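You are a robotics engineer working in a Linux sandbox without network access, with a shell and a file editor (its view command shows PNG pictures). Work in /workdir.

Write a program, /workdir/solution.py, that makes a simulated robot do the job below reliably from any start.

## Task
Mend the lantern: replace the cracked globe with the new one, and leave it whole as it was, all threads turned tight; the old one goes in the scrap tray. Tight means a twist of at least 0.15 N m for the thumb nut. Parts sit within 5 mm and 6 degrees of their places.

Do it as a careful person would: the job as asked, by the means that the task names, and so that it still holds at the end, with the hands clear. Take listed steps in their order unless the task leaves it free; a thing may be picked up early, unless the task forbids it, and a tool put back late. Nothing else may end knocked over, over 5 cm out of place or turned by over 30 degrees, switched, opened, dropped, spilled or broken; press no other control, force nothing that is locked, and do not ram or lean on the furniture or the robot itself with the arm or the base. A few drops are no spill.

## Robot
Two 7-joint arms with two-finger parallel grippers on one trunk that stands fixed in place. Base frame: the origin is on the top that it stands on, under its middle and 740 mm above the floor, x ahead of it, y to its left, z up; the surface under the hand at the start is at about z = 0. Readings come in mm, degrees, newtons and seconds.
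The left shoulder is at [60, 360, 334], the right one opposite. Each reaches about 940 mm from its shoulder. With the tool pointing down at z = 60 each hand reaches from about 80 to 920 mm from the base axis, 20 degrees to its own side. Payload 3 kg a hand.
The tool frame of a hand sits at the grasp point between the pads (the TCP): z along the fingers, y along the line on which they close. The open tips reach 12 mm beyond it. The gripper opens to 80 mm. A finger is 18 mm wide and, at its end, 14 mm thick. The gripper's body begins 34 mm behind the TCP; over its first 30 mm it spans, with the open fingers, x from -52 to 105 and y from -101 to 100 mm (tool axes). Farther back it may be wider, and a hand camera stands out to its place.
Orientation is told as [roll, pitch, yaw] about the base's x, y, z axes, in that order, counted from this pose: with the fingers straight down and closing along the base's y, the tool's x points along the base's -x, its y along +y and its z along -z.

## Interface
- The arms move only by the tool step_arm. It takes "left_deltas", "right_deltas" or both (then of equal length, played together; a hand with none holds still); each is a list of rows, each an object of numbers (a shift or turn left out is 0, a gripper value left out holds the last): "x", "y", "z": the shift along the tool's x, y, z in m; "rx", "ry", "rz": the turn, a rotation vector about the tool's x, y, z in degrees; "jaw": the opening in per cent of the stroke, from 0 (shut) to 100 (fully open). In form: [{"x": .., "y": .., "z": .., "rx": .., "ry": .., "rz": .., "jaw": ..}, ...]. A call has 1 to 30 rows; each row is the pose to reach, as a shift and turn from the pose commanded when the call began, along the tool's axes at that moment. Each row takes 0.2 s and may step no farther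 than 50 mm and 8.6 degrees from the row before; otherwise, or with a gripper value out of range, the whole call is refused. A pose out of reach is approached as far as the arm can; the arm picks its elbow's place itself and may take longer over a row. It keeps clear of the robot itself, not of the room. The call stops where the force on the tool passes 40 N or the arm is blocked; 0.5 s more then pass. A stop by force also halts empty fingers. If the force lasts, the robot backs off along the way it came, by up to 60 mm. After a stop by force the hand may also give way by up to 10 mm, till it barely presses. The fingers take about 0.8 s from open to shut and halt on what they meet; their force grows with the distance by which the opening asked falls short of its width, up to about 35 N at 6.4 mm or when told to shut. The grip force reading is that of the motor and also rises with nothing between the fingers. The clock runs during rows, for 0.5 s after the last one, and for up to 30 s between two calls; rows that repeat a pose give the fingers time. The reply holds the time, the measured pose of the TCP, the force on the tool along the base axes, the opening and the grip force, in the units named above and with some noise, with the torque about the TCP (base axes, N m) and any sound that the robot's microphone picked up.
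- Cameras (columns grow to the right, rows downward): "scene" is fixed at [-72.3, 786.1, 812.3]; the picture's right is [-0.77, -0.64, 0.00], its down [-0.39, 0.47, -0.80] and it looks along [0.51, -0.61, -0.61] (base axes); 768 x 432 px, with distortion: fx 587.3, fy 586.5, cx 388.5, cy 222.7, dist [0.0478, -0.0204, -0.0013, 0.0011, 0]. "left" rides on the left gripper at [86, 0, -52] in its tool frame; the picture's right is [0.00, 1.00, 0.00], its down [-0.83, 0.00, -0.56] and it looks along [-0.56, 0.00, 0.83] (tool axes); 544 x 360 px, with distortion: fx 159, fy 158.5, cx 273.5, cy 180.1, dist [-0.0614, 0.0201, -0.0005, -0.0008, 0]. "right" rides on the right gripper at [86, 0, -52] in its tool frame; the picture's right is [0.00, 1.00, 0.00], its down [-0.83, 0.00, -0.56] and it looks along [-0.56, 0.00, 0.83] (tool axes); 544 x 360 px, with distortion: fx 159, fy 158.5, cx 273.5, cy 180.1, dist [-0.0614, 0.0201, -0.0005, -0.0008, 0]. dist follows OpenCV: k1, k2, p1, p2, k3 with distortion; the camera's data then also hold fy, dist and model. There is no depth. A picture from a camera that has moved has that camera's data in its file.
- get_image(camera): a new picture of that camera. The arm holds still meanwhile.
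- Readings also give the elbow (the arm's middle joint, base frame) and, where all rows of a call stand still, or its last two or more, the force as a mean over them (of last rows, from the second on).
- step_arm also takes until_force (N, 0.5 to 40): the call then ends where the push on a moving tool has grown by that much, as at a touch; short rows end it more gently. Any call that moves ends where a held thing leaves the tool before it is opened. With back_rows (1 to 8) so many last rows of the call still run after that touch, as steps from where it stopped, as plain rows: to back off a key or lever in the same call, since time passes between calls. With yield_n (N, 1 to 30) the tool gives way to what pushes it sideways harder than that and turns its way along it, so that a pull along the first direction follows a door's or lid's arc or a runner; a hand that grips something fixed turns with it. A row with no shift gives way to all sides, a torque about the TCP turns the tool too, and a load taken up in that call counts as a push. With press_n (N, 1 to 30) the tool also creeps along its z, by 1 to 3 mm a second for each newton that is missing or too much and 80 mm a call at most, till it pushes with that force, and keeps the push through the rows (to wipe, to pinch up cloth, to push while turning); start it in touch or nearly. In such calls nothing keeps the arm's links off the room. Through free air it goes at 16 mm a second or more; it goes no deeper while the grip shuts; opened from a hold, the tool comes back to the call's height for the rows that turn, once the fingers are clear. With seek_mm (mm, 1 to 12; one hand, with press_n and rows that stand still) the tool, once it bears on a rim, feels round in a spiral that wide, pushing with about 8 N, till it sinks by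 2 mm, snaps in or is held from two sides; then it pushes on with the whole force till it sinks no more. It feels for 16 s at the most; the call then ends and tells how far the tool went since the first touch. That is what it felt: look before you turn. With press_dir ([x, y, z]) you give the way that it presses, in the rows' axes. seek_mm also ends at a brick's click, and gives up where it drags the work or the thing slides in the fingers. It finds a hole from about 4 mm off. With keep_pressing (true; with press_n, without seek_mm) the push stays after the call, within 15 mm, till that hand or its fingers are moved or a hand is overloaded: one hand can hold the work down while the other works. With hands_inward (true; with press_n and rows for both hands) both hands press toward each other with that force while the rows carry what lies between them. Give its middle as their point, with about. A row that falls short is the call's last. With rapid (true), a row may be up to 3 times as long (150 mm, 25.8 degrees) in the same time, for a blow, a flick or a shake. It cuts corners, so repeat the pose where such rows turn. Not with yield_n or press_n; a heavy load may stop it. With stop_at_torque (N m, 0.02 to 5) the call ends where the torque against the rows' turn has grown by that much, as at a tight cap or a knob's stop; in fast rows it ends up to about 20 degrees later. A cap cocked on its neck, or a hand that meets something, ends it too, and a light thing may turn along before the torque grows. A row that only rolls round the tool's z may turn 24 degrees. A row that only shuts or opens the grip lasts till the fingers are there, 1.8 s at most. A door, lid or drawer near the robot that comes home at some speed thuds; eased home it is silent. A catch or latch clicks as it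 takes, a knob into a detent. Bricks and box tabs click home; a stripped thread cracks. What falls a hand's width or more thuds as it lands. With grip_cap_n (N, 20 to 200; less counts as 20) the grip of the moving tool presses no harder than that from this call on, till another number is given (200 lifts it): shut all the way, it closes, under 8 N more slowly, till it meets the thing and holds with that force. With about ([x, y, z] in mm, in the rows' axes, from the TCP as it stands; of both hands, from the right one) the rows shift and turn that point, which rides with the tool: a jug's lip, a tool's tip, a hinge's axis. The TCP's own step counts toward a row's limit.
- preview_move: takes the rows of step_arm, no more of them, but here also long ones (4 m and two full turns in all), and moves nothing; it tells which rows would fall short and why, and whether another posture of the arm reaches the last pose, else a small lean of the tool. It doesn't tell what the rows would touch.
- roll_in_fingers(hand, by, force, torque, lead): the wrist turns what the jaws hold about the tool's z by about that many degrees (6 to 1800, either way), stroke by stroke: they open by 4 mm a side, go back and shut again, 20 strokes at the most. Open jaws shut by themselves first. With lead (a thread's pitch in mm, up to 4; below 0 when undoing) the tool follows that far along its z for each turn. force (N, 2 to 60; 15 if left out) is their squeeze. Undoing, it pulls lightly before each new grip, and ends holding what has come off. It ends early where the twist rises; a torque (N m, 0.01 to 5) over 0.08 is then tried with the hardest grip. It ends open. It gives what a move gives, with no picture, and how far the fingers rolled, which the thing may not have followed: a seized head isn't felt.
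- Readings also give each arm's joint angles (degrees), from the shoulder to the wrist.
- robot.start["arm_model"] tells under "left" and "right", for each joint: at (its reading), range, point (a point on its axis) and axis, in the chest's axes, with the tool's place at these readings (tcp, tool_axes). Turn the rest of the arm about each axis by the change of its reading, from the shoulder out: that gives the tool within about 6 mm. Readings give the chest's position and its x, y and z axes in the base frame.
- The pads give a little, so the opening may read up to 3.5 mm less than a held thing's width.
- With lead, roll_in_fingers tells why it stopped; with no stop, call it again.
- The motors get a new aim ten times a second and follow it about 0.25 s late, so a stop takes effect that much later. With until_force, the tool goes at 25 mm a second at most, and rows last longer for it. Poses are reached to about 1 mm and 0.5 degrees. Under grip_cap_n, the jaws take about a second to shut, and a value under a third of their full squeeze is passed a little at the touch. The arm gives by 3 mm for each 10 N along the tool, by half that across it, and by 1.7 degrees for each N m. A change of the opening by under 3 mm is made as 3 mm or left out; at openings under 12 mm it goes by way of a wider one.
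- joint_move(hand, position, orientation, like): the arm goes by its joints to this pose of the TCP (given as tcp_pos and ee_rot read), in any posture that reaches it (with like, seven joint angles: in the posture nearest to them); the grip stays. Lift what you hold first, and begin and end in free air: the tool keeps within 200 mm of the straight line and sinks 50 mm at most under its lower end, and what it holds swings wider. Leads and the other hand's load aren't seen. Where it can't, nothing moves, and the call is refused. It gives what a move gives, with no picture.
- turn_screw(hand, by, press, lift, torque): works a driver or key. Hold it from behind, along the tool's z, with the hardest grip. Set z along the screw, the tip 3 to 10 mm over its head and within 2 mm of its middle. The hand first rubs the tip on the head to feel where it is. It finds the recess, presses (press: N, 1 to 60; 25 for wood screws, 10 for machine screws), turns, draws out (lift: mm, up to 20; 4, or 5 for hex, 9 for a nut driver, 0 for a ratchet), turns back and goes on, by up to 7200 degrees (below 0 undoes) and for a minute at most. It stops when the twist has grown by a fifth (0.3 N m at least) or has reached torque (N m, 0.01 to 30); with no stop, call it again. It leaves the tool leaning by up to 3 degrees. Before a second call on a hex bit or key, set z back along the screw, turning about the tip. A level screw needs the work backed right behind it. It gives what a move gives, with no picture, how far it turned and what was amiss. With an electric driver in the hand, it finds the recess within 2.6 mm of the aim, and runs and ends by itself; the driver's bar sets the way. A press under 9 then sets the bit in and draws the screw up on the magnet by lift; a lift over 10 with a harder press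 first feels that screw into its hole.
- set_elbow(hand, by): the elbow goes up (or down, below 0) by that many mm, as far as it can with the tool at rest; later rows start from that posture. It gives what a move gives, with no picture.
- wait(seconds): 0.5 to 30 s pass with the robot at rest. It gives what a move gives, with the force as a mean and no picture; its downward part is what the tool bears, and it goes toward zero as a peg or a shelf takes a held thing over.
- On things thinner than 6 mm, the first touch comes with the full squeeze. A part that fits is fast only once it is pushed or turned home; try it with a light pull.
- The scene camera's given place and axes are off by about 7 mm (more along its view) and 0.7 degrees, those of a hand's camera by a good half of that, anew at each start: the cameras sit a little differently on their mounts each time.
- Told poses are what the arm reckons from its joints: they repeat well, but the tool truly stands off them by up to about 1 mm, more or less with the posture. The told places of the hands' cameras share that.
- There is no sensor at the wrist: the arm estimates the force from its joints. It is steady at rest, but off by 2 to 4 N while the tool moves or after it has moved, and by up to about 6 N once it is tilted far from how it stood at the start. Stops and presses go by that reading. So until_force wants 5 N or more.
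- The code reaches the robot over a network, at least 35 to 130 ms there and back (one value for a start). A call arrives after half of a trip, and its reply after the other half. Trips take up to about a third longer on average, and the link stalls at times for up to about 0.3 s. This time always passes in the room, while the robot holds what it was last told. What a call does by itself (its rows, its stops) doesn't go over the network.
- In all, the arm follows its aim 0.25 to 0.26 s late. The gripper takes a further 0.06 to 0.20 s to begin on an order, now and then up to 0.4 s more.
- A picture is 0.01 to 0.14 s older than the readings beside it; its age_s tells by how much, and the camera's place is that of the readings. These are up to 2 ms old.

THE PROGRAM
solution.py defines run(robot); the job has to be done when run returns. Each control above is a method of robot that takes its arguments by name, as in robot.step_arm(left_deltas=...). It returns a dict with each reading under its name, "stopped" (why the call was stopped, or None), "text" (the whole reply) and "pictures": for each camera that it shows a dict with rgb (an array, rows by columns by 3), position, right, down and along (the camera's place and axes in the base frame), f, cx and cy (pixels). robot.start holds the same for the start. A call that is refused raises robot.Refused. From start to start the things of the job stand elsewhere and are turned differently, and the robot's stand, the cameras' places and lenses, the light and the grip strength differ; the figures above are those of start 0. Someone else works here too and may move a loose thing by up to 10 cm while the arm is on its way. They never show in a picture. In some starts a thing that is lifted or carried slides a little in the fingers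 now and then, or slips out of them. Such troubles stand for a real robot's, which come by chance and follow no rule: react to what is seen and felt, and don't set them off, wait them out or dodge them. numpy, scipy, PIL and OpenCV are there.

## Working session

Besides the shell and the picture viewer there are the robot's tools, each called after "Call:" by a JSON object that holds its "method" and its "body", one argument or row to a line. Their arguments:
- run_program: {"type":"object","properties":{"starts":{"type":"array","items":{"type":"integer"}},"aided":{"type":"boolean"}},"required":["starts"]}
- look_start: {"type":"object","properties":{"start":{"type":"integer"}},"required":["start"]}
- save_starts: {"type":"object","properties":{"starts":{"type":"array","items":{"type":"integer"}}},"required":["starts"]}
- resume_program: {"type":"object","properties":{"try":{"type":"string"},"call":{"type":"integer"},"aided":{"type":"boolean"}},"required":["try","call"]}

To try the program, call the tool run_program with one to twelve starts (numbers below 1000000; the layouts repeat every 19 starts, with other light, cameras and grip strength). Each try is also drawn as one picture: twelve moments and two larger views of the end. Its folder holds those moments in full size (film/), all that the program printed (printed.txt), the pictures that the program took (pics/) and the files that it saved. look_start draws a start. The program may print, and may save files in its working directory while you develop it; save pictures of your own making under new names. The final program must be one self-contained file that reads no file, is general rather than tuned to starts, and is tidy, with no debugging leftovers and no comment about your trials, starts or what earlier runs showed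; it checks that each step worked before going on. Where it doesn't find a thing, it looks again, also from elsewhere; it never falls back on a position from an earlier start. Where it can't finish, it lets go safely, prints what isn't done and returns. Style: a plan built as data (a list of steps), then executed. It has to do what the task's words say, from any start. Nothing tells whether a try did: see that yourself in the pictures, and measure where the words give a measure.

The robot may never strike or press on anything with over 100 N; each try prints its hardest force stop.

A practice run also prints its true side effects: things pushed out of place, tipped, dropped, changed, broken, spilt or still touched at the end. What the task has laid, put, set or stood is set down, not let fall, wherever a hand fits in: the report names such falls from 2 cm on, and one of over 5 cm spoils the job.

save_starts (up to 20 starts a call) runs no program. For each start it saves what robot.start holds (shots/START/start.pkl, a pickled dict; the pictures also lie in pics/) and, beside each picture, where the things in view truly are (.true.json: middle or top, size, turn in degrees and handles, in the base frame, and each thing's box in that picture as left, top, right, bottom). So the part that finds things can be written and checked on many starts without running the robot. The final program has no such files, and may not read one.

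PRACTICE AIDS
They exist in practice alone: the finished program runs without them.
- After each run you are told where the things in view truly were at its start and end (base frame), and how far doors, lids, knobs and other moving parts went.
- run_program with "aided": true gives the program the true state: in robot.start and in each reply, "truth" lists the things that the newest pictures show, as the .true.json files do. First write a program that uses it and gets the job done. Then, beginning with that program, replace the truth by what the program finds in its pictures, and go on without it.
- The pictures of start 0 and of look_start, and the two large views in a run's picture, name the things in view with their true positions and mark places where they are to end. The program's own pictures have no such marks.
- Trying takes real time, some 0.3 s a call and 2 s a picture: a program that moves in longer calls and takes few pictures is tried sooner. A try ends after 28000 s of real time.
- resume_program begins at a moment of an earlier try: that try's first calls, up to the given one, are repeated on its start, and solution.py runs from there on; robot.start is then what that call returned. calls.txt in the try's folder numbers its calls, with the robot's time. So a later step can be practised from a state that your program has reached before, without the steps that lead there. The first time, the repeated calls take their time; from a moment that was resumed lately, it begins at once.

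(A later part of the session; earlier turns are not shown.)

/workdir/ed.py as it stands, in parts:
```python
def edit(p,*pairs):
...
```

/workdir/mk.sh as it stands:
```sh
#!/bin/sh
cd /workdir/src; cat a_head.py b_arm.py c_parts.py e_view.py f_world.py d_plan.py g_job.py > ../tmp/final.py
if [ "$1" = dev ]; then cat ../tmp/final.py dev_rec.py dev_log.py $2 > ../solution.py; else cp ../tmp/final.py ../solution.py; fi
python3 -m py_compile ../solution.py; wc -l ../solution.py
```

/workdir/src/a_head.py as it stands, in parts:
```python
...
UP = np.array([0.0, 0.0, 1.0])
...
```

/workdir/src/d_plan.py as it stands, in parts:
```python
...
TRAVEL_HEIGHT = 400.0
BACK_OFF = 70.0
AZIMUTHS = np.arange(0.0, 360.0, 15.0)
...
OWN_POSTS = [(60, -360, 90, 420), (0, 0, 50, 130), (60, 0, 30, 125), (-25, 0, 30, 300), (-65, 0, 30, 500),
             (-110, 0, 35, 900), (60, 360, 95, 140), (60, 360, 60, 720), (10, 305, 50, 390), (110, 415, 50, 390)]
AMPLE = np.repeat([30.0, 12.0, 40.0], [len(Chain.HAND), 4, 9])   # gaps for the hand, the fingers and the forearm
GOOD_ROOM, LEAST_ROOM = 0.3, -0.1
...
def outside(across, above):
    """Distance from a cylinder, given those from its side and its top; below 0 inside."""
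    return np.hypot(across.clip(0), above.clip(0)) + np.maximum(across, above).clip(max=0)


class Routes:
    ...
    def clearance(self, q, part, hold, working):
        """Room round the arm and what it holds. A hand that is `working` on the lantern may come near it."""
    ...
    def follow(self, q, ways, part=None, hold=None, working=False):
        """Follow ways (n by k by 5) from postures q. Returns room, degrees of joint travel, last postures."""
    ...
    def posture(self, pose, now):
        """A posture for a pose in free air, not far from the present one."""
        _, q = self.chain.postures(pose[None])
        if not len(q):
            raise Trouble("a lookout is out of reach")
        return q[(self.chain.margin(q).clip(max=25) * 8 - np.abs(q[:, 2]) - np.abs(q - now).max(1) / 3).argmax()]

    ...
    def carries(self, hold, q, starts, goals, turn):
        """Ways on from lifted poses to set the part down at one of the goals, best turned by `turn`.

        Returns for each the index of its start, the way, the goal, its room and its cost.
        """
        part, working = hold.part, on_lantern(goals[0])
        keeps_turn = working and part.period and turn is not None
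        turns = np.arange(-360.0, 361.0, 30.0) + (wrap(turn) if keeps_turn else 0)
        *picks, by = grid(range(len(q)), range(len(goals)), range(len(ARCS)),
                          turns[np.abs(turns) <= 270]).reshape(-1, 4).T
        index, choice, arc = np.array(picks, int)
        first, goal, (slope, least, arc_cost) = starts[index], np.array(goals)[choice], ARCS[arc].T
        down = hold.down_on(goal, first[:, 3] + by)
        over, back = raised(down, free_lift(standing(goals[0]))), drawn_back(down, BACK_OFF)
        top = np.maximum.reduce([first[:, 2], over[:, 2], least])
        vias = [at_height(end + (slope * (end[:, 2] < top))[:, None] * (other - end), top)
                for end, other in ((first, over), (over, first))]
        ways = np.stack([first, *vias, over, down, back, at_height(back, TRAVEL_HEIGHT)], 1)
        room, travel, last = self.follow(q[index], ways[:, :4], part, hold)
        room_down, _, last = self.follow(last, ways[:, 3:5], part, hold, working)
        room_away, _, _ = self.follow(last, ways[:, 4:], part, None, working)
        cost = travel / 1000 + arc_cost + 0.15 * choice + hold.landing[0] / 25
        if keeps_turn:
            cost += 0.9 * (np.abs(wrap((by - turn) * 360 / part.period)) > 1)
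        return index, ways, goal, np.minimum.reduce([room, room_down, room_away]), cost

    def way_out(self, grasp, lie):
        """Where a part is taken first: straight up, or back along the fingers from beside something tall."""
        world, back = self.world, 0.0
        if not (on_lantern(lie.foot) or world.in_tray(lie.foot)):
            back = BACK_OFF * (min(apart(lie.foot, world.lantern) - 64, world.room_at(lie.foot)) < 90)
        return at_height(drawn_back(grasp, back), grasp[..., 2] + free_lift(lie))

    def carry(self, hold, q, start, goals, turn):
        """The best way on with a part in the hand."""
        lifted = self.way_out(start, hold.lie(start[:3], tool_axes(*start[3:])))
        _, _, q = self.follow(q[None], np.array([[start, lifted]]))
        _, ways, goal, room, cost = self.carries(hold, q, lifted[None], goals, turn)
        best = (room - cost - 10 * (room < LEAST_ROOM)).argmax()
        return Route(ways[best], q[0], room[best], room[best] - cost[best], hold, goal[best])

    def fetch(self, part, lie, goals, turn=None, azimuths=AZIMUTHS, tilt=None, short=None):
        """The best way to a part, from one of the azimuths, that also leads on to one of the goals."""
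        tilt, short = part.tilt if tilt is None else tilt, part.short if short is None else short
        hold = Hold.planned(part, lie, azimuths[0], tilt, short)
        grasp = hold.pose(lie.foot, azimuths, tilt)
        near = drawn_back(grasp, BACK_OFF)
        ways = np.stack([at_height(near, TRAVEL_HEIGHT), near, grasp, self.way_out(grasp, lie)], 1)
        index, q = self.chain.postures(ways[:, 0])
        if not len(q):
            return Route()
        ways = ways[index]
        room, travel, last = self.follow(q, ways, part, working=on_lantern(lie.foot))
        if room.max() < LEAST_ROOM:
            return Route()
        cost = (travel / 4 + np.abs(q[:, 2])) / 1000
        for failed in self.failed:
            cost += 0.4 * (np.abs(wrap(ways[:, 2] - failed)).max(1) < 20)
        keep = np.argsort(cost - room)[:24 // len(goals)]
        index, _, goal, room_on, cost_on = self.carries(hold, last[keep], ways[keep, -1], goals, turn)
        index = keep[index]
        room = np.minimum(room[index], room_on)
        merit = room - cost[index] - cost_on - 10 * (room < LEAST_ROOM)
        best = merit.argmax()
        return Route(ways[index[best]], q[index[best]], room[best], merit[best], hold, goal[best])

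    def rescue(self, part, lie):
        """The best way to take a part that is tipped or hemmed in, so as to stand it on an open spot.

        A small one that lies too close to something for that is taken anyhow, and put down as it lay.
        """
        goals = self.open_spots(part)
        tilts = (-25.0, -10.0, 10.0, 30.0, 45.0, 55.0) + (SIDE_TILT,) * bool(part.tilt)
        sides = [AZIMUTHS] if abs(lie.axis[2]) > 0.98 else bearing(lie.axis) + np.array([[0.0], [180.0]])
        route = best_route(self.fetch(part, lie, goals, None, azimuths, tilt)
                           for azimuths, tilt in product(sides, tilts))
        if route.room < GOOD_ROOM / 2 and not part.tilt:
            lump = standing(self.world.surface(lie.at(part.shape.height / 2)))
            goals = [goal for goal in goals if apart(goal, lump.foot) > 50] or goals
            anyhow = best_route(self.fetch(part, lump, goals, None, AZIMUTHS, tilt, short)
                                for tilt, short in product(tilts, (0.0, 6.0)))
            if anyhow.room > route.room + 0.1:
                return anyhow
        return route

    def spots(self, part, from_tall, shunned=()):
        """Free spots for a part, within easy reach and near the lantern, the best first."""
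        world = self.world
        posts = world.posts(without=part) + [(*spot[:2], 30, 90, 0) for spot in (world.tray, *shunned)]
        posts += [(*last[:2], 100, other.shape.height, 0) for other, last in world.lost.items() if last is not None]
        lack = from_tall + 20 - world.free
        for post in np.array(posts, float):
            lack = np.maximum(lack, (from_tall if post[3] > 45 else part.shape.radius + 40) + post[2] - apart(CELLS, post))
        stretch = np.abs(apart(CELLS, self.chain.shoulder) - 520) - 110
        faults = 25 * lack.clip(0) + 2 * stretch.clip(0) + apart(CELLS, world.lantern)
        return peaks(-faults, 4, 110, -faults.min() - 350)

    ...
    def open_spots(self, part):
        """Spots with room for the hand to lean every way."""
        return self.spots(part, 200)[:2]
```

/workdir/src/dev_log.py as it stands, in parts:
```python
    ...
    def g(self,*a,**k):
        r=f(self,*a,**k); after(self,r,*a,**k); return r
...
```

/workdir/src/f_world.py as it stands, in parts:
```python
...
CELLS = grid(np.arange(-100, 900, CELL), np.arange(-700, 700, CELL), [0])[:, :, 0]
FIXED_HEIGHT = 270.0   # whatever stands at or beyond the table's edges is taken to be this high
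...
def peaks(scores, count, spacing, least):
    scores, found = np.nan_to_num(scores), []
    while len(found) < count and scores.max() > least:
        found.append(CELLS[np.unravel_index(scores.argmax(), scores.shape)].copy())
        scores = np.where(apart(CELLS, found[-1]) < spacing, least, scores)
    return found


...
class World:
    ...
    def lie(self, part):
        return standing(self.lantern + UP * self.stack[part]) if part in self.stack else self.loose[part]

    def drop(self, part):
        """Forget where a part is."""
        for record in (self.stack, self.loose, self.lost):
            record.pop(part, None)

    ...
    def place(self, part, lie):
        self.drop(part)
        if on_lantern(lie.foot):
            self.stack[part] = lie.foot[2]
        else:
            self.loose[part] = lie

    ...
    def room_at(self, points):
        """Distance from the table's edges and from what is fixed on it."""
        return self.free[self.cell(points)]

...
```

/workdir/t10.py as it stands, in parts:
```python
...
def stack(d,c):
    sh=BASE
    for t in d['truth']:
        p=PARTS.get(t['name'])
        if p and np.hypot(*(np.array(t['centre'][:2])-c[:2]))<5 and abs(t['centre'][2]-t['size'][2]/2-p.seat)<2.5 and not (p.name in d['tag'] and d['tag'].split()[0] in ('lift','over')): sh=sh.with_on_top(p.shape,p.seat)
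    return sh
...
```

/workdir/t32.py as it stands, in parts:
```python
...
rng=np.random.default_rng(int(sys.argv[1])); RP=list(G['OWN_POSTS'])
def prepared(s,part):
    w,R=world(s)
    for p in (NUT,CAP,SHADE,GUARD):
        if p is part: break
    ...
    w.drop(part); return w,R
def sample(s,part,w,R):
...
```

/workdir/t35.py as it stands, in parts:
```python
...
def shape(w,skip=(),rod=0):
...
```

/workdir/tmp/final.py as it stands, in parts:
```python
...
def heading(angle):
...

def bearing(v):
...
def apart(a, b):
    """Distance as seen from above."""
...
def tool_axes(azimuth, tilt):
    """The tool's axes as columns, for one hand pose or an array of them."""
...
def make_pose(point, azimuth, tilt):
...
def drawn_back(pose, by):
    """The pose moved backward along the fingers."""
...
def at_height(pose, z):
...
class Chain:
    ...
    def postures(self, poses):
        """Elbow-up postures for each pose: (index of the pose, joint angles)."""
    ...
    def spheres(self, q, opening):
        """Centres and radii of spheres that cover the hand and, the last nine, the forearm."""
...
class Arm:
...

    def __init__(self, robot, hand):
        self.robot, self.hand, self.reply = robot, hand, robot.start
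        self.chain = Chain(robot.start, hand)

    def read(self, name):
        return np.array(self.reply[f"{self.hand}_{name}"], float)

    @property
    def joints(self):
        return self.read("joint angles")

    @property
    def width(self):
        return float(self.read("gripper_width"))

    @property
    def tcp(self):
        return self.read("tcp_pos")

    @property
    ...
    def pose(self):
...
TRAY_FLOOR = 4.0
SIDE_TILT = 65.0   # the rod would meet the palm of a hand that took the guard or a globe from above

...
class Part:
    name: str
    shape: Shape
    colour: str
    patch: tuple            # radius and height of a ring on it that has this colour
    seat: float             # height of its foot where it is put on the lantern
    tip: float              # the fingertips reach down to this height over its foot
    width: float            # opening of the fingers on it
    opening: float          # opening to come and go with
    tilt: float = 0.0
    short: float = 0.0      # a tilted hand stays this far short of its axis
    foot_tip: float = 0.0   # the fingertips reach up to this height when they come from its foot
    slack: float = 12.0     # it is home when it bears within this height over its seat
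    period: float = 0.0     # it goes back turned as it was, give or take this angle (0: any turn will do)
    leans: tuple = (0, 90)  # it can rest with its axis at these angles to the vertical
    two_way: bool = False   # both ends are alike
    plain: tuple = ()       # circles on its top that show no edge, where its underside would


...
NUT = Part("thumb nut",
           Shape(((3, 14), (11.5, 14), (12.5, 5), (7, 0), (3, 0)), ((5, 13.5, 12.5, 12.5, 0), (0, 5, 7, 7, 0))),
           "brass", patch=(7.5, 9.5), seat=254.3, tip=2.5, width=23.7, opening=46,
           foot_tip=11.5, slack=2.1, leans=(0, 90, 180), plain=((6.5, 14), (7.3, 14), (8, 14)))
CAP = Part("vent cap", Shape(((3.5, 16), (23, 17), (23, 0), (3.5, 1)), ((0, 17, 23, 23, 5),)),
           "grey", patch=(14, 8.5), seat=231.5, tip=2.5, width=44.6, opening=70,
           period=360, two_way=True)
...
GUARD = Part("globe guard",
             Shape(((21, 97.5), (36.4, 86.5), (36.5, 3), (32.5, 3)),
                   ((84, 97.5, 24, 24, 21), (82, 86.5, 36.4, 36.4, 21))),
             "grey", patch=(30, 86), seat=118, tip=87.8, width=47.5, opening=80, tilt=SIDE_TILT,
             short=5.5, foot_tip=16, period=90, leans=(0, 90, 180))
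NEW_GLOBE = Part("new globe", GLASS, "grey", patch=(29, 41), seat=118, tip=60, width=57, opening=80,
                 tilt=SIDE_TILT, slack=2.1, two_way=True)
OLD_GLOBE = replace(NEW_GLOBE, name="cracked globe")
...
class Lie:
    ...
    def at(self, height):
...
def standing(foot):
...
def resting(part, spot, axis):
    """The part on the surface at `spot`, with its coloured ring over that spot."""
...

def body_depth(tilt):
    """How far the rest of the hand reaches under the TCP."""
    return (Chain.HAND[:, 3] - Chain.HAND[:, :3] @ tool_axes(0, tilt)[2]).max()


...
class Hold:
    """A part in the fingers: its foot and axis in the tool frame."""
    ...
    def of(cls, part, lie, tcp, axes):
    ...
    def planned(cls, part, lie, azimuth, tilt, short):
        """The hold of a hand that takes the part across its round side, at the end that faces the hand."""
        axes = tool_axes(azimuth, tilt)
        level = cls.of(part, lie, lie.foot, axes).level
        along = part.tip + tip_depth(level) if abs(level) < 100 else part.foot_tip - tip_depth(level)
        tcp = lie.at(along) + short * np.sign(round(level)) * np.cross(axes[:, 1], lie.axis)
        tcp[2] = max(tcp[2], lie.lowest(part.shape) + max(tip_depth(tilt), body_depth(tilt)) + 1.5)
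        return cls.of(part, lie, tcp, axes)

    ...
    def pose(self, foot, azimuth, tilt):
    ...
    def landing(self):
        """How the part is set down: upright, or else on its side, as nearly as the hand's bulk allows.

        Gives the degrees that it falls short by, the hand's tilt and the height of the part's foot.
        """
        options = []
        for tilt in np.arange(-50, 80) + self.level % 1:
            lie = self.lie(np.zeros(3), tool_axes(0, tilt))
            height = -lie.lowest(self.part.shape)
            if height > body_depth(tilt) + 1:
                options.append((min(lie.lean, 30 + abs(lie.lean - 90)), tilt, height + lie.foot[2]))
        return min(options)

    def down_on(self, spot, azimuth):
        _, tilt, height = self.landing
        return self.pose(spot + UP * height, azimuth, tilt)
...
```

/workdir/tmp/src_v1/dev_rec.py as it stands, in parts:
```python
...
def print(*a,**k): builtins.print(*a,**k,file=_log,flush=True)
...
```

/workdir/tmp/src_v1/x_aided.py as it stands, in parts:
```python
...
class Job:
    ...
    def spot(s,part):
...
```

```bash
cd /workdir && cat src/e_view.py; cat t39.py; cat t38.py; cat t21.py; cat src/x_drop.py src/x_resume.py; cat ed.py
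```

```text
# ---------------------------------------------------------------- pictures

HAND_ROW = 296   # from this row on, a picture shows the gripper's body


def ramp(values, zero, one):
    return ((values - zero) / (one - zero)).clip(0, 1)


@dataclass
class Camera:
    mount: np.ndarray         # shift and turn from its told place to its true one
    wood: np.ndarray = None   # the hue of the table top as this camera sees it


class View:
    """A picture of the hand's camera, with its edges and colours."""

    def __init__(self, picture, arm, camera):
        self.picture, self.camera = picture, camera
        self.position = np.array(picture["position"], float)
        self.axes = np.column_stack([picture[name] for name in ("right", "down", "along")])
        self.open = np.ones(picture["rgb"].shape[:2], np.float32)
        self.hide_hand(arm)
        rgb = cv2.GaussianBlur(picture["rgb"].astype(np.float32), (0, 0), 0.7)
        hue = np.log(rgb[..., :2] + 4) - np.log(rgb[..., 1:] + 4)
        if camera.wood is None:
            table = grid(range(150, 600, 10), range(-400, 100, 10), [0]).reshape(-1, 3)
            camera.wood = np.median(self.sample(hue, self.project(table)), 0)
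        red, yellow = np.moveaxis(hue - camera.wood, -1, 0)
        glare = ramp(rgb[..., 1], 200, 220) * ramp(rgb[..., 1] - rgb[..., 2], 45, 75)
        self.colours = {"wood": ramp(np.abs(red), 0.13, 0.09) * ramp(yellow, -0.15, -0.10) * ramp(yellow, 0.3, 0.2),
                        "green": ramp(red, -0.4, -0.55),
                        "red": ramp(red, 0.25, 0.45),
                        "brass": np.maximum(ramp(yellow - 0.7 * red.clip(0), 0.12, 0.35) * ramp(red, -0.45, -0.3), glare),
                        "grey": ramp(red + yellow, -0.08, -0.3) * ramp(red, -0.55, -0.4) * ramp(red, 0.25, 0.1)}
        grain = unit(np.exp([camera.wood.sum(), camera.wood[1], 0]).astype(np.float32))
        plain = rgb - 0.6 * (rgb @ grain)[..., None] * grain
        self.slopes = [cv2.Sobel(plain, cv2.CV_32F, *order) / 8 for order in ((1, 0), (0, 1))]

    def hide(self, points):
        corners = cv2.convexHull(self.project(points).clip(-500, 1000).astype(np.int32))
        cv2.fillConvexPoly(self.open, corners, 0)

    def hide_hand(self, arm):
        def box(*spans):
            return arm.tcp + grid(*spans).reshape(-1, 3) @ arm.axes.T

        for side in (-1, 1):
            inner = arm.width / 2
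            tip = box((-11, 11), side * np.array([inner - 1, inner + 16]), (-10, 13))
            self.hide(tip)
            self.hide(np.vstack([box((-11, 11), side * np.array([inner + 1, inner + 17]), (-8, 8)),
                                 box((-12, 14), side * np.array([inner + 4, inner + 42]), (-36, -30))]))
        self.open[HAND_ROW:] = 0

    def project(self, points, shift=0.0):
        """Column and row of points; far off the picture for those behind the camera."""
        mount = self.camera.mount + shift
        ray = (points - self.position) @ self.axes - mount[..., :3]
        ray = ray - np.cross(np.radians(mount[..., 3:]), ray)
        x, y = np.moveaxis((ray[..., :2] / ray[..., 2:].clip(1e-3)).clip(-3, 3), -1, 0)
        picture = self.picture
        k1, k2, p1, p2, k3 = picture["dist"]
        r2 = x * x + y * y
        gain = 1 + r2 * (k1 + r2 * (k2 + r2 * k3))
        column = picture["cx"] + picture["f"] * (x * gain + 2 * p1 * x * y + p2 * (r2 + 2 * x * x))
        row = picture["cy"] + picture["fy"] * (y * gain + 2 * p2 * x * y + p1 * (r2 + 2 * y * y))
        return np.where(ray[..., 2:] > 1, np.stack([column, row], -1), -1000)

    @staticmethod
    def sample(image, pixels):
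        flat = pixels.reshape(-1, 2).astype(np.float32)
        grid = np.pad(flat, ((0, 1024 - len(flat) % 1024), (0, 0))).reshape(-1, 1024, 2)
        values = cv2.remap(image, grid, None, cv2.INTER_LINEAR).reshape(-1, *image.shape[2:])
        return values[:len(flat)].reshape(pixels.shape[:-1] + image.shape[2:])

    def shows(self, colour, points):
        """How much each point has this colour, and how far it is in sight."""
        pixels = self.project(points)
        return self.sample(self.colours[colour], pixels), self.sample(self.open, pixels)

    def hide_part(self, shape, lie):
        self.hide(np.vstack([lie.ring(radius + 2, height) for radius, height in shape.circles]))

    def edge(self, pixels, normals):
        """How much more the colour changes along the normals than across them."""
        gx, gy = (self.sample(slope, pixels) for slope in self.slopes)
        nx, ny = normals[..., :1], normals[..., 1:]
        return (np.linalg.norm(gx * nx + gy * ny, axis=-1) - np.linalg.norm(gy * nx - gx * ny, axis=-1)).clip(0)


class Match:
    """Lays the circles of a round shape onto the edges in some views.

    A try is 11 numbers: a shift of the foot along `basis`, a turn about the first two directions
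    of the basis, and a change of the camera's mount.
    """

    def __init__(self, views, shape, lie, basis=None):
        self.views, self.lie = views, lie
        self.basis = np.eye(3) if basis is None else basis
        points = np.vstack([lie.ring(radius, height, int(np.clip(2 * radius, 16, 60))) - lie.foot
                            for radius, height in shape.circles])
        tangents = unit(np.cross(lie.axis, points))
        shown = [~self.covered(shape, points, view) for view in views]
        self.outlines = [np.stack([points[keep], points[keep] + tangents[keep] / 10]) for keep in shown]

    def covered(self, shape, points, view):
        """Which points the shape itself hides from the camera."""
        toward = unit(view.position - self.lie.foot - points)
        rise = toward @ self.lie.axis + 1e-9
        hidden = np.zeros(len(points), bool)
        for low, high, low_radius, high_radius, bore in shape.solids:
            crossings = (np.linspace(low + 0.3, high - 0.3, 8) - (points @ self.lie.axis)[:, None]) / rise[:, None]
            way = np.hstack([crossings, np.tile(np.geomspace(2, 80, 10), (len(points), 1))]).clip(0)
            ray = points[:, None] + way[..., None] * toward[:, None]
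            height = ray @ self.lie.axis
            radius = np.linalg.norm(ray - height[..., None] * self.lie.axis, axis=-1)
            wall = np.interp(height, [low, high], [low_radius, high_radius]) - 0.1
            hidden |= ((height > low + 0.1) & (height < high - 0.1) & (radius < wall) & (radius > bore + 0.1)).any(1)
        return hidden

    def placed(self, tries):
        turns = Rotation.from_rotvec(tries[:, 3:5] @ self.basis[:2], degrees=True).as_matrix()
        return self.lie.foot + tries[:, :3] @ self.basis, turns

    def trace(self, tries):
        """For each view: the view, pixels and normals of the outline (tries by points by 2)."""
        feet, turns = self.placed(tries)
        for view, outline in zip(self.views, self.outlines):
            points = feet[:, None] + outline[:, None] @ turns.transpose(0, 2, 1)
            pixels, ahead = view.project(points, tries[:, None, 5:])
            yield view, pixels, unit(ahead - pixels)[..., ::-1] * [1, -1]

    def scores(self, tries):
        """The share of the outline in sight that lies on an edge."""
        total, count = 0.0, 15.0
        for view, pixels, normals in self.trace(tries):
            seen, edge = view.sample(view.open, pixels), view.edge(pixels, normals)
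            total, count = total + (seen * edge / (edge + 2.5)).sum(1), count + seen.sum(1)
        return total / count

    def scan(self, *spans):
        """The best try of a grid over the first numbers, and its score."""
        tries = np.pad(grid(*spans).reshape(-1, len(spans)), ((0, 0), (0, 11 - len(spans))))
        scores = self.scores(tries)
        return tries[scores.argmax()], scores.max()

    def refine(self, first, spread, reaches=(2.5, 2, 1.5, 1.5)):
        """Draw the outline to the nearest edges; `spread` tells how far each number may stray."""
        spread = np.pad(np.array(spread, float), (0, 11 - len(spread)))
        now = first
        for reach in reaches:
            offsets = np.arange(-reach, reach + 0.1, 0.25)
            slopes, misses, weights = [], [], []
            for view, pixels, normals in self.trace(now + np.vstack([np.zeros(11), np.eye(11) / 100])):
                normal = normals[0]
                across = pixels[0, :, None] + offsets[:, None] * normal[:, None]
                edge = view.edge(across, normal[:, None]) * view.sample(view.open, across)
                best = (edge * np.exp(-0.25 * (offsets / reach) ** 2)).argmax(1)
                peak = edge.max(1) * (np.abs(offsets[best]) < reach - 0.1)
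                slopes.append(100 * ((pixels[1:] - pixels[0]) * normal).sum(-1).T * spread)
                misses.append(offsets[best])
                weights.append(peak / (peak + 4) * view.sample(view.open, pixels[0]))
            slope, miss, weight = map(np.concatenate, (slopes, misses, weights))
            strayed, step = (now - first) / spread.clip(1e-9), np.zeros(11)
            for scale in (2.0, 1.0, 0.6, 0.4):
                trust = weight / (1 + ((miss - slope @ step) / scale) ** 2) ** 2
                step = np.linalg.solve(slope.T * trust @ slope + np.eye(11), slope.T * trust @ miss - strayed)
            now = now + step * spread
        return now

    def result(self, best):
        """The lie of a try, and its score."""
        feet, turns = self.placed(best[None])
        return Lie(feet[0], turns[0] @ self.lie.axis), float(self.scores(best[None])[0])


from t32 import *
for s in map(int,sys.argv[2:]):
    w,R=prepared(s,NUT); g=R.open_spots(NUT); out=[]
    for ax in [-UP]+[heading(a) for a in range(10,360,60)]:
        lie=resting(NUT,g[0],ax); w.place(NUT,lie); r=R.rescue(NUT,lie)
        out.append('none' if r.way is None else f"{r.room:.1f}/t{r.way[2,4]:.0f}/l{r.hold.landing[0]:.0f}"+('L' if abs(r.hold.level-r.way[2,4])<1 else ''))
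    print(s,[x[:2].astype(int).tolist() for x in g],int(w.room_at(g[0])),*out,flush=True)
from t32 import *
for s,part,c in ((15,CAP,[156,79]),(18,CAP,[163,113]),(9,NUT,[251,308]),(0,CAP,[595,82]),(15,CAP,[182,15]),(3,CAP,[424,241]),(18,NUT,[313,215]),(7,NUT,[211,132]),(18,NUT,[202,204]),(1,CAP,[308,309]),(15,NUT,[251,285])):
    w,R=prepared(s,part); print(s,c,[round(float(R.circuit(np.array([*c,0.]),st+[part.shape.height,0,0]).room),1) for st in ROUND_A_PART])
for s,part,c in ((9,CAP,[360,64]),(4,CAP,[357,9]),(9,CAP,[372,63]),(18,NUT,[404,134])):
    w,R=prepared(s,part); w.place(part,standing([*c,0])); n=w.neighbour(part); print(s,c,n and n.name)
    if n:
        r=R.fetch(n,w.lie(n),R.parking(n,w.lie(part).foot)); print('  ',r.room,r.goal); w.place(n,standing(r.goal)); print('  ',R.rescue(part,w.lie(part)).room)
from h import *
def world(s):
    T={t['name']:t for c in ('left','right','scene') for t in json.load(open(f'shots/{s}/pics/000_{c}.true.json'))['things']}
    w=World(); w.lantern=np.array([*T['thumb nut']['centre'][:2],0.]); w.tray=np.array([*T['scrap']['top'][:2],0.]); w.tray_yaw=T['scrap']['yaw']
    w.place(NEW_GLOBE,standing([*T['new globe']['centre'][:2],0]))
    t=T.get('leaflet',dict(centre=[650,480,0],yaw=90)); L=turned(CELLS-t['centre'],-t['yaw']); table=~((np.abs(L[...,0])<225)&(np.abs(L[...,1])<110))&(CELLS[...,0]>10)&(CELLS[...,0]<745)&(CELLS[...,1]>-470)
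    for c,r in (((0,0,0),95),((50,-350,0),125),((50,350,0),125)): table&=apart(CELLS,np.array(c))>r
    w.free=CELL*ndimage.distance_transform_edt(np.pad(table,1))[1:-1,1:-1]; w.wall=745
    return w,Routes(Chain(pickle.load(open(f'shots/{s}/start.pkl','rb')),'right'),w)
if __name__=='__main__':
  for s in map(int,sys.argv[1:]):
    w,R=world(s); t0=time.time(); turns=dict.fromkeys(w.stack,0.); out=[]
    c=R.circuit(w.lantern,ROUND_THE_LANTERN); c2=max(R.circuit(w.lie(NEW_GLOBE).foot,st+[82,0,0]).room for st in ROUND_A_PART)
    for part,kind in [(NUT,'p'),(CAP,'p'),(SHADE,'p'),(GUARD,'p'),(OLD_GLOBE,'t'),(NEW_GLOBE,'f'),(GUARD,'f'),(SHADE,'f'),(CAP,'f'),(NUT,'f')]:
        goals=R.parking(part) if kind=='p' else [w.tray+UP*4] if kind=='t' else [w.lantern+UP*part.seat]
        lie=w.lie(part); r=R.fetch(part,lie,goals,-turns[part] if part in turns else None)
        q=R.follow(r.posture[None],r.way[None,:3],part,working=True)[2][0]; w.drop(part)
        c3=R.carry(r.hold,q,r.way[2],goals,-turns[part] if part in turns else None); by=c3.way[4,3]-c3.way[0,3]
        if part in turns: turns[part]+=by
        w.place(part,standing(c3.goal)); out.append(f"{c3.room:.2f}"+(f" t{wrap(turns[part]):.0f}" if kind=='f' and part.period and abs(wrap(turns[part]))>1 else ''))
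    print(s,w.lantern[:2].astype(int),f'{c.room:.1f} {c2:.1f}',' | '.join(out),f'{time.time()-t0:.0f}s',flush=True)

import random
_force=dict(on=False)
_rows=Arm.rows
def _rows2(self,rows,**o):
    if _force['on'] and sys._getframe(2).f_code.co_name=='move' and sys._getframe(3).f_code.co_name=='put' and len(rows)>4:
        _force['on']=False
        k=_force['rng'].randrange(0,len(rows)); w=min(80,self.width+6)
        rows=(rows+rows[-1:]*3)[:min(30,k+3)]; rows=[dict(r,jaw=w/0.8) if i>=max(0,min(k,27)-1) else r for i,r in enumerate(rows)]
        try: _rows(self,rows)
        except Slipped: pass
        print('   FORCED DROP at',self.pose); raise Slipped('forced')
    return _rows(self,rows,**o)
Arm.rows=_rows2
def _exp(robot):
    global TRIES
    TRIES=5
    job = Job(robot); gone=set(); _force['rng']=rng=random.Random(str(robot.start['right_tcp_pos'])+'a')
    for title,*step in PLAN:
        part=step[1] if len(step)>1 else None
        if part in gone: continue
        print(title)
        _force['on']= step[0] in(Job.set_aside,Job.fit) and rng.random()<{NUT:.9,CAP:.8,GUARD:.7,SHADE:.3}.get(part,0)
        if not job.attempt(*step):
            print('GAVE UP',title,_true(part) if part else '')
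            if part in (None,OLD_GLOBE,NEW_GLOBE) or (part in job.world.stack and step[0]==Job.set_aside): return
            job.let_go(); job.world.lost.pop(part,None); gone.add(part)
            if part!=NUT: gone.add(NUT)
    print('mended' if not gone else 'ended')
_run=_exp

def _resumed(robot):
    job=Job(robot); w=job.world; job.arm.jaws(80); job.rise()
    robot.get_image(camera='scene'); job.look_from(LOOKOUTS[0]); T=_R.truth
    axis=np.array(T['gas lantern base']['centre']); w.stack={}; w.lost={}
    for p in (NEW_GLOBE,OLD_GLOBE,GUARD,SHADE,CAP,NUT):
        c=np.array(T[p.name]['centre'],float)
        if apart(c,axis)<8 and c[2]>110: w.stack[p]=NUT_HOME if p is NUT and c[2]<258 else p.seat
        else: w.lost[p]=c
    job.turns={}; w.background=[]
    job.attempt(Job.look_round)
    return job
def _from(k):
    def go(robot):
        job=_resumed(robot)
        for title,*step in PLAN[k:]:
            print(title)
            if not job.attempt(*step): print('GAVE UP'); return
        print('mended')
    return go
def edit(p,*pairs):
    p='/workdir/src/'+p+'.py'; s=open(p).read()
    for a,b in pairs:
        if isinstance(a,tuple):
            i=s.index(a[0]); j=s.index(a[1],i) if a[1] else len(s); s=s[:i]+b+s[j:]
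        else:
            assert s.count(a)==1,(p,a,s.count(a)); s=s.replace(a,b)
    open(p,'w').write(s)
```

```bash
cd /workdir && cat t32.py h.py; cat runs/017_start208/printed.txt; ls runs | tail -30
```

```text
from t21 import *
rng=np.random.default_rng(int(sys.argv[1])); RP=list(G['OWN_POSTS'])
def prepared(s,part):
    w,R=world(s)
    for p in (NUT,CAP,SHADE,GUARD):
        if p is part: break
        w.place(p,standing(R.parking(p)[0]))
    w.drop(part); return w,R
def sample(s,part,w,R):
    park=R.parking(part)[0]
    for _ in range(1000):
        ax=[UP,-UP if 180 in part.leans else UP,heading(rng.uniform(0,360))][rng.choice(3,p=[.35,.25,.4])]
        lie0=resting(part,np.zeros(3),ax); mid=lie0.at(part.shape.height/2)*[1,1,0]
        pts=np.vstack([lie0.ring(r,h) for r,h in part.shape.circles])-mid
        u=max(0,rng.uniform(-.5,1)); c=w.lantern+(park-w.lantern)*u+heading(rng.uniform(0,360))*rng.uniform(0,230 if abs(ax[2])<.5 else 170)
        P=pts+c
        if w.room_at(P).min()>0 and all(apart(P,np.array(p)).min()>p[2] and apart(c,np.array(p))>p[2]+10 for p in w.posts() if p[4]<pts[:,2].max() and p[3]>0): break
    return Lie(lie0.foot-mid+c+UP*w.surface(c)[2],ax),c
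if __name__=='__main__':
  for n in range(int(sys.argv[2])):
    G['OWN_POSTS'][:]=RP
    s=rng.integers(19); part=[NUT,CAP,GUARD][n%3]; w,R=prepared(s,part)
    lie,c=sample(s,part,w,R); w.place(part,lie); t0=time.time(); out=[]
    L=Routes(Chain(pickle.load(open(f'shots/{s}/start.pkl','rb')),'left'),w); park=R.parking(part); L.parking=lambda p:park
    for X in (R,L):
        look=max(X.circuit(c,st+[part.shape.height,0,0]).room for st in ROUND_A_PART)
        r=X.rescue(part,lie); out.append(f'look {look:.1f} room {r.room:.2f}')
        if look>0.3 and r.room>0.1: break
        G['OWN_POSTS'][:]=[(x,-y,a,b) for x,y,a,b in RP]
    print(s,part.name[-5:],f'lean {lie.lean:.0f}',c[:2].astype(int),'rel',(c-w.lantern)[:2].astype(int),f'd {apart(c,w.lantern):.0f} free {w.room_at(c):.0f}',' | '.join(out),f'{time.time()-t0:.0f}s',flush=True)
from off import *
import cv2,time,json
G=build('a_head','b_arm','c_parts','e_view','f_world','d_plan','g_job'); globals().update({k:v for k,v in G.items() if not k.startswith('__')})
PARTS={p.name:p for p in (NUT,CAP,SHADE,GUARD,NEW_GLOBE,OLD_GLOBE)}
def snap(run,i): return pickle.load(open(glob.glob(f'/workdir/runs/{run}/snap_{int(i):03d}_*')[0],'rb'))
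def cam_of(run):
    d=pickle.load(open(sorted(glob.glob(f'/workdir/runs/{run}/snap_*'))[-1],'rb')); return Camera(d['mount'],d['wood'])
def V(d,cam=None): return View(d['pictures']['right'],fake_arm(d,G),cam or Camera(d['mount'],d['wood']))
R14=[f'014_start{s}' for s in (101,102,103,104,105,106,108,109,111,112)]
R15=[f'015_start{s}' for s in (102,103,104,105,106,109,111,112)]
def tagged(run,pat): return [pickle.load(open(f,'rb')) for f in sorted(glob.glob(f'/workdir/runs/{run}/snap_*{pat}*'))]
move the left arm out of the way
find the lantern, the new globe and the scrap tray
unscrew the thumb nut and set it aside
  trouble: it slipped out of the fingers
lift off the vent cap
lift off the shade
lift off the globe guard
put the cracked globe into the scrap tray
fit the new globe
put the globe guard back
put the shade back
put the vent cap back
set the thumb nut on its thread
  trouble: it slipped out of the fingers
  trouble: it slipped out of the fingers
  trouble: it slipped out of the fingers
  trouble: it slipped out of the fingers
  trouble: it slipped out of the fingers
  trouble: the thumb nut is not in sight
  trouble: it slipped out of the fingers
  trouble: the thumb nut is not in sight
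turn the thumb nut tight
look the work over
The lantern is mended.
015_start105
015_start106
015_start109
015_start111
015_start112
016_start0
016_start1
016_start2
016_start3
016_start4
016_start5
016_start6
016_start7
016_start8
016_start9
017_start200
017_start201
017_start202
017_start203
017_start204
017_start205
017_start206
017_start207
017_start208
017_start209
017_start210
017_start211
018_start208
019_start208
020_start208
```

```bash
cd /workdir && cat > tmp/e.py <<'EOF'
import sys; sys.path.insert(0,'/workdir')
from ed import edit
edit('c_parts',
 ("    short: float = 0.0      # a tilted hand stays this far short of its axis\n",
  "    short: float = 3.0      # a leaning hand stays up to this far short of its axis\n"),
 ("foot_tip=11.5, slack=2.1","foot_tip=12.3, slack=2.1"),
 ("""tip=60, width=57, opening=80,
                 tilt=SIDE_TILT, slack""","""tip=60, width=57, opening=80,
                 tilt=SIDE_TILT, short=0, slack"""),
 ('''def body_depth(tilt):''','''def tip_lead(tilt):
    """How far that edge lies ahead of the TCP."""
    return 12 * abs(np.sin(np.radians(tilt))) - 9 * abs(np.cos(np.radians(tilt)))


def body_depth(tilt):'''),
 ("""        tcp = lie.at(along) + short""","""        short = max(short, min(tip_lead(level), part.short))
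        tcp = lie.at(along) + short"""),
 ("""    def down_on(""","""    @property
    def lands_upright(self):
        return self.landing[0] < ON_ITS_SIDE

    def down_on("""),
 ("min(lie.lean, 30 + abs(lie.lean - 90))","min(lie.lean, ON_ITS_SIDE + abs(lie.lean - 90))"),
 ("SIDE_TILT = 65.0 ","ON_ITS_SIDE = 30.0   # a part that would be set down with more lean than this is laid on its side\nSIDE_TILT = 65.0 "),
)
edit('d_plan',
 ("tilt=None, short=None):","tilt=None, short=0.0):"),
 ("""        tilt, short = part.tilt if tilt is None else tilt, part.short if short is None else short
""","""        tilt = part.tilt if tilt is None else tilt
"""),
 ("""        room_away, _, _ = self.follow(last, ways[:, 4:], part, None, working)
        cost = travel / 1000 + arc_cost + 0.15 * choice + hold.landing[0] / 25
""","""        room_away, _, _ = self.follow(last, ways[:, 4:], part, None, working)
        cost = travel / 1000 + arc_cost + 0.15 * choice + hold.landing[0] / 25
        if not hold.lands_upright:   # the hand will have to lean both ways there to stand it up
            leans = np.stack([make_pose(down[:, :3], down[:, 3], tilt) for tilt in (down[:, 4], -25, 50)], 1)
            cost += 1 - self.follow(last, leans, part)[0].clip(-1)
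"""),
 ("(-25.0, -10.0, 10.0, 30.0, 45.0, 55.0)","(-28.0, -10.0, 10.0, 30.0, 40.0, 50.0)"),
 ("        goals = self.open_spots(part)\n","        goals = self.spots(part, 200)[:3]\n"),
 (("    def spots(self",None),'''    def spots(self, part, wished, shunned=()):
        """Free spots within easy reach, the best first: near the lantern, but `wished` away from anything tall."""
        world = self.world
        posts = world.posts(without=part) + [(*spot[:2], 30, 90, 0) for spot in (world.tray, *shunned)]
        posts += [(*last[:2], 100, other.shape.height, 0) for other, last in world.lost.items() if last is not None]
        to_tall, to_low = world.free - 20, np.inf
        for post in np.array(posts, float):
            gaps = apart(CELLS, post) - post[2]
            to_tall, to_low = (np.minimum(to_tall, gaps), to_low) if post[3] > 45 else (to_tall, np.minimum(to_low, gaps))
        lack = np.maximum((150 if part.tilt else 120) - to_tall, part.shape.radius + 40 - to_low)
        stretch = np.abs(apart(CELLS, self.chain.shoulder) - 520) - 110
        faults = 25 * lack.clip(0) + 4 * (wished - to_tall).clip(0) + 2 * stretch.clip(0) + apart(CELLS, world.lantern)
        return peaks(-faults, 4, 110, -faults.min() - 350)

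    def parking(self, part, *shunned):
        return self.spots(part, 0, shunned)
'''),
)
EOF
python3 tmp/e.py && ./mk.sh && sed -i 's/R.open_spots(NUT)/R.spots(NUT,200)/' t39.py && (timeout 560 python3 t39.py 1 0 1 2 3 4 5 6 7 8 > tmp/o1.txt 2>&1 & timeout 560 python3 t39.py 1 9 10 11 12 13 14 15 16 17 18 > tmp/o2.txt 2>&1; wait); cat tmp/o1.txt tmp/o2.txt
```

```text
1500 ../solution.py
0 [[540, -10], [570, -120], [550, -265]] 197 1.0/t50/l39 0.5/t-28/l10 0.4/t-28/l10 0.4/t-28/l10 1.0/t50/l8 1.0/t50/l8 1.0/t-28/l10
1 [[545, 40], [535, -70], [200, 125], [545, -180]] 200 1.0/t50/l39 1.0/t40/l30 1.0/t-10/l30 1.0/t30/l30 1.0/t40/l18 1.0/t50/l8 1.0/t-28/l10
2 [[435, -165], [540, -120], [525, -230], [580, -15]] 304 1.0/t50/l39 1.0/t50/l8 1.0/t50/l8 0.9/t50/l8 1.0/t40/l30 0.4/t-28/l10 1.0/t50/l8
3 [[585, -10], [565, -130], [250, -30], [190, 130]] 160 1.0/t50/l39 1.0/t10/l30 1.0/t-10/l30 1.0/t10/l30 1.0/t30/l28 0.8/t-28/l10 0.5/t-28/l10
4 [[565, -75], [215, 125], [285, 225], [460, -115]] 180 0.8/t50/l39 1.0/t10/l30 0.3/t10/l0L 1.0/t-10/l30 1.0/t30/l28 1.0/t40/l18 1.0/t30/l28
9 [[490, -145], [525, -250], [395, -75], [565, -60]] 255 1.0/t50/l39 1.0/t-28/l10 1.0/t50/l8 1.0/t40/l18 1.0/t30/l30 0.8/t-28/l10 1.0/t50/l8
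10 [[490, 85], [330, -180], [460, -280], [595, 50]] 171 1.0/t-28/l43 1.0/t-28/l10 0.9/t-10/l30 1.0/t-10/l30 1.0/t10/l30 1.0/t10/l30 0.9/t30/l28
11 [[365, -35], [560, -35], [270, 140], [305, 245]] 272 1.0/t50/l39 1.0/t50/l8 0.5/t-28/l10 0.8/t50/l8 0.2/t50/l8 0.3/t-28/l10 1.0/t50/l8
12 [[405, 135], [545, 70], [525, -180], [440, -250]] 156 1.0/t50/l39 0.7/t-28/l10 0.8/t10/l30 1.0/t10/l30 0.4/t-28/l10 1.0/t10/l30 0.6/t-28/l10
13 [[525, -120], [510, -230], [250, 140], [585, -25]] 220 1.0/t50/l39 1.0/t-28/l10 0.9/t-28/l10 0.3/t50/l8 0.3/t50/l8 1.0/t50/l8 1.0/t-28/l10
```

```bash
cd /workdir && cat > t40.py <<'EOF'
from t32 import *
def settle(part,lie,spot):
    l=lie.lean
    ax=UP if l<35 else -UP if l>145 else heading(bearing(lie.axis))
    if part.two_way and ax[2]<0: ax=UP
    return resting(part,spot,ax)
for n in range(int(sys.argv[2])):
    s=rng.integers(19); part=[NUT,NUT,CAP,NUT,GUARD][n%5]; w,R=prepared(s,part)
    while True:
        lie,c=sample(s,part,w,R)
        if lie.lean>10: break
    out=[f'{s} {part.name[-5:]} lean {lie.lean:.0f} at {c[:2].astype(int)} d {apart(c,w.lantern):.0f} free {w.room_at(c):.0f}']; t0=time.time()
    for k in range(6):
        w.place(part,lie)
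        if lie.lean<10: out.append('OK'); break
        r=R.rescue(part,lie)
        if r.room<LEAST_ROOM: out.append('STUCK'); break
        q=R.follow(r.posture[None],r.way[None,:3],part)[2][0]; w.drop(part)
        c3=R.carry(r.hold,q,r.way[2],[r.goal],None); g=r.way[2]; d=c3.way[4]
        true=Hold.of(part,lie,g[:3],tool_axes(*g[3:]))
        lie=settle(part,true.lie(d[:3],tool_axes(*d[3:])),r.goal)
        out.append(f'{r.room:.1f}/{c3.room:.1f} t{g[4]:.0f} l{r.hold.landing[0]:.0f}>{lie.lean:.0f}')
    print(*out,f'{time.time()-t0:.0f}s',sep=' | ',flush=True)
EOF
(timeout 560 python3 t40.py 1 40 > tmp/o1.txt 2>&1 & timeout 560 python3 t40.py 2 40 > tmp/o2.txt 2>&1; wait); cat tmp/o1.txt tmp/o2.txt
```

```text
8 b nut lean 180 at [503 183] d 119 free 100 | 1.0/1.0 t50 l39>90 | 0.8/1.0 t50 l8>0 | OK | 37s
9 b nut lean 180 at [281 250] d 128 free 127 | STUCK | 2s
1 t cap lean 90 at [189   6] d 267 free 95 | 0.6/1.0 t30 l30>90 | 1.0/1.0 t-10 l23>0 | OK | 26s
5 b nut lean 90 at [381  22] d 83 free 145 | 0.5/0.9 t50 l0>90 | 0.5/0.5 t50 l8>0 | OK | 29s
13 guard lean 90 at [313  57] d 167 free 226 | -0.0/0.8 t50 l0>0 | OK | 9s
10 b nut lean 90 at [398 104] d 135 free 226 | 1.0/1.0 t40 l0>90 | 1.0/1.0 t-10 l29>0 | OK | 47s
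10 b nut lean 90 at [433  84] d 172 free 209 | 0.3/0.3 t-10 l29>0 | OK | 5s
15 t cap lean 90 at [477  18] d 293 free 178 | 0.9/1.0 t50 l8>0 | OK | 9s
6 b nut lean 180 at [438 169] d 86 free 45 | STUCK | 2s
9 guard lean 180 at [ 281 -168] d 291 free 167 | 0.9/0.9 t65 l30>90 | 1.0/1.0 t40 l1>0 | OK | 39s
3 b nut lean 180 at [179  24] d 219 free 89 | 0.9/0.9 t-28 l43>90 | 0.9/0.9 t-28 l10>0 | OK | 32s
13 b nut lean 90 at [327 193] d 144 free 197 | 1.0/1.0 t-10 l0>90 | 1.0/1.0 t-10 l29>0 | OK | 51s
12 t cap lean 90 at [323 155] d 119 free 197 | 0.2/0.7 t-28 l8>0 | OK | 3s
6 b nut lean 90 at [441 170] d 89 free 45 | STUCK | 1s
8 guard lean 180 at [484 173] d 106 free 110 | 1.0/1.0 t50 l30>90 | 1.0/1.0 t40 l1>0 | OK | 41s
6 b nut lean 180 at [502  40] d 138 free 135 | 0.8/0.8 t50 l39>90 | 0.8/1.0 t-28 l10>0 | OK | 36s
18 b nut lean 90 at [401  81] d 77 free 187 | 0.3/1.0 t50 l0>90 | 1.0/1.0 t30 l30>90 | 1.0/1.0 t50 l8>0 | OK | 52s
15 t cap lean 90 at [136 213] d 101 free 36 | STUCK | 2s
2 b nut lean 90 at [219 312] d 125 free 50 | STUCK | 1s
12 guard lean 180 at [335  82] d 176 free 238 | 1.0/1.0 t-28 l30>90 | 1.0/1.0 t-28 l0>0 | OK | 40s
3 b nut lean 180 at [195  30] d 201 free 104 | 0.6/0.7 t-28 l43>90 | 0.9/0.9 t-28 l10>0 | OK | 39s
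9 b nut lean 180 at [254 279] d 161 free 92 | STUCK | 14s
13 t cap lean 90 at [417  45] d 101 free 226 | 0.2/0.8 t-10 l23>0 | OK | 2s
15 b nut lean 90 at [95 78] d 168 free 32 | STUCK | 2s
4 b nut lean 90 at [361 166] d 92 free 204 | 0.3/0.3 t40 l0>90 | 0.9/0.9 t10 l0>90 | 0.4/0.4 t-10 l29>0 | OK | 87s
4 t cap lean 90 at [231 187] d 204 free 117 | 0.8/0.8 t10 l0>90 | 0.8/0.8 t10 l0>90 | 0.6/0.6 t-10 l30>90 | 0.6/0.6 t-10 l30>90 | 0.6/0.6 t-10 l30>90 | 0.6/0.6 t-10 l30>90 | 157s
8 b nut lean 90 at [493 103] d 156 free 180 | 1.0/1.0 t50 l0>90 | 1.0/1.0 t-10 l29>0 | OK | 52s
1 guard lean 90 at [579 100] d 238 free 147 | 1.0/1.0 t-10 l1>0 | OK | 8s
15 b nut lean 90 at [351 133] d 128 free 171 | 0.5/0.8 t-10 l30>90 | 1.0/1.0 t50 l8>0 | OK | 25s
2 b nut lean 180 at [341 131] d 93 free 135 | -0.1/0.3 t30 l59>90 | 0.9/1.0 t50 l8>0 | OK | 30s
13 t cap lean 90 at [492 262] d 129 free 85 | STUCK | 16s
18 b nut lean 90 at [468  86] d 141 free 154 | 1.0/1.0 t50 l8>0 | OK | 6s
14 guard lean 90 at [308  -8] d 179 free 215 | 0.4/0.5 t-10 l1>0 | OK | 5s
15 b nut lean 90 at [326  90] d 129 free 213 | -0.1/0.4 t-10 l0>90 | 1.0/1.0 t40 l18>0 | OK | 20s
18 b nut lean 90 at [437 145] d 115 free 114 | 0.7/1.0 t50 l0>90 | 0.7/1.0 t-28 l10>0 | OK | 38s
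3 t cap lean 90 at [516  37] d 170 free 141 | 0.6/1.0 t-10 l30>90 | 0.9/1.0 t40 l16>0 | OK | 23s
8 b nut lean 180 at [492 126] d 139 free 160 | 1.0/1.0 t50 l39>90 | 1.0/1.0 t-28 l10>0 | OK | 38s
1 guard lean 90 at [511  94] d 183 free 146 | -0.0/1.0 t-10 l1>0 | OK | 8s
14 b nut lean 90 at [204 110] d 100 free 139 | 0.1/0.1 t50 l0>90 | 0.5/0.5 t-28 l10>0 | OK | 24s
7 b nut lean 90 at [401 244] d 91 free 66 | STUCK | 1s
```

```bash
cd /workdir && cat > t41.py <<'EOF'
from t32 import *
def why(R,q,part):
    w=R.world; c,r=R.chain.spheres(q[None],part.opening); c=c[0]; h=c[:,2]; out=[]
    g=np.minimum(outside(w.room_at(c),h-FIXED_HEIGHT),w.wall-c[:,0])-r; k=(g/AMPLE).argmin(); out.append((g[k]/AMPLE[k],f'fixed s{k} {g[k]:.0f}'))
    for i,post in enumerate(np.array([(*p,0) for p in OWN_POSTS]+w.posts(without=part))):
        g=outside(apart(c,post)-post[2],np.maximum(h-post[3],post[4]-h))-r
        if i==0: g[-9:]=99
        k=(g/AMPLE).argmin(); out.append((g[k]/AMPLE[k],f'post{post.astype(int).tolist()} s{k} {g[k]:.0f}'))
    return [o[1] for o in sorted(out)[:2]]
for s,part,c in ((9,NUT,(281,250)),(6,NUT,(438,169)),(15,CAP,(136,213)),(2,NUT,(219,312)),(9,NUT,(254,279)),(15,NUT,(95,78)),(13,CAP,(492,262)),(7,NUT,(401,244))):
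    w,R=prepared(s,part); lie=standing([*c,0]); w.place(part,lie); res=[]
    for tilt in (-28,-10,0,10,30,40,50):
        hold=Hold.planned(part,lie,0,tilt,0.); grasp=hold.pose(lie.foot,AZIMUTHS,tilt)
        i,q=R.chain.postures(grasp)
        if not len(q): continue
        room=R.clearance(q,part,None,False); k=room.argmax()
        near=drawn_back(grasp,BACK_OFF); ways=np.stack([at_height(near,TRAVEL_HEIGHT),near,grasp,R.way_out(grasp,lie)],1)
        i2,q2=R.chain.postures(ways[:,0]); r2=R.follow(q2,ways[i2],part)[0].max() if len(q2) else -9
        res.append((room[k],tilt,AZIMUTHS[i[k]],why(R,q[k],part),r2))
    print(s,part.name,c,'lantern',w.lantern[:2].astype(int))
    for r in sorted(res,key=lambda r:-r[0])[:2]: print(f'   static {r[0]:.2f} way {r[4]:.2f} t{r[1]} az{r[2]}',r[3])
EOF
python3 t41.py 1
```

```text
9 thumb nut (281, 250) lantern [291 123]
   static 0.83 way -0.72 t40 az225.0 ['post[291, 123, 4, 258, 0] s21 33', 'fixed s23 34']
   static 0.78 way -0.37 t30 az240.0 ['fixed s18 31', 'post[291, 123, 54, 232, 208] s16 35']
6 thumb nut (438, 169) lantern [381 106]
   static -1.10 way -1.36 t-28 az75.0 ['fixed s4 -33', 'post[381, 106, 54, 232, 208] s16 -10']
   static -1.10 way -1.10 t30 az285.0 ['fixed s0 -33', 'post[381, 106, 64, 55, 0] s14 -12']
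15 vent cap (136, 213) lantern [231 177]
   static -0.60 way -0.60 t0 az300.0 ['fixed s11 -18', 'post[231, 177, 52, 75, 0] s6 -10']
   static -0.97 way -1.10 t-10 az285.0 ['post[231, 177, 52, 75, 0] s0 -29', 'post[231, 177, 64, 55, 0] s13 -12']
2 thumb nut (219, 312) lantern [295 213]
   static -0.56 way -1.30 t30 az225.0 ['post[295, 213, 54, 232, 208] s16 -22', 'post[295, 213, 52, 75, 0] s0 -14']
   static -0.64 way -1.36 t-28 az45.0 ['post[295, 213, 54, 232, 208] s16 -26', 'post[295, 213, 52, 75, 0] s4 -16']
9 thumb nut (254, 279) lantern [291 123]
   static 0.80 way -0.33 t40 az210.0 ['post[291, 123, 64, 55, 0] s0 24', 'post[291, 123, 4, 258, 0] s21 34']
   static 0.60 way -0.09 t30 az210.0 ['post[291, 123, 54, 232, 208] s16 24', 'post[291, 123, 64, 55, 0] s0 19']
15 thumb nut (95, 78) lantern [231 177]
   static -0.17 way -0.84 t-28 az0.0 ['fixed s18 -7', 'post[231, 177, 54, 232, 208] s11 -2']
   static -0.29 way -0.75 t50 az180.0 ['post[231, 177, 64, 55, 0] s4 -9', 'post[231, 177, 54, 232, 208] s18 -8']
13 vent cap (492, 262) lantern [460 137]
   static 0.36 way -0.19 t30 az315.0 ['post[460, 137, 54, 232, 208] s16 14', 'post[460, 137, 64, 55, 0] s4 12']
   static 0.19 way -0.06 t40 az315.0 ['fixed s23 8', 'post[460, 137, 64, 55, 0] s4 19']
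7 thumb nut (401, 244) lantern [339 178]
   static -0.93 way -1.80 t30 az285.0 ['fixed s0 -28', 'post[339, 178, 64, 55, 0] s15 -8']
   static -1.10 way -1.78 t-28 az75.0 ['fixed s4 -33', 'post[339, 178, 54, 232, 208] s17 -6']
```

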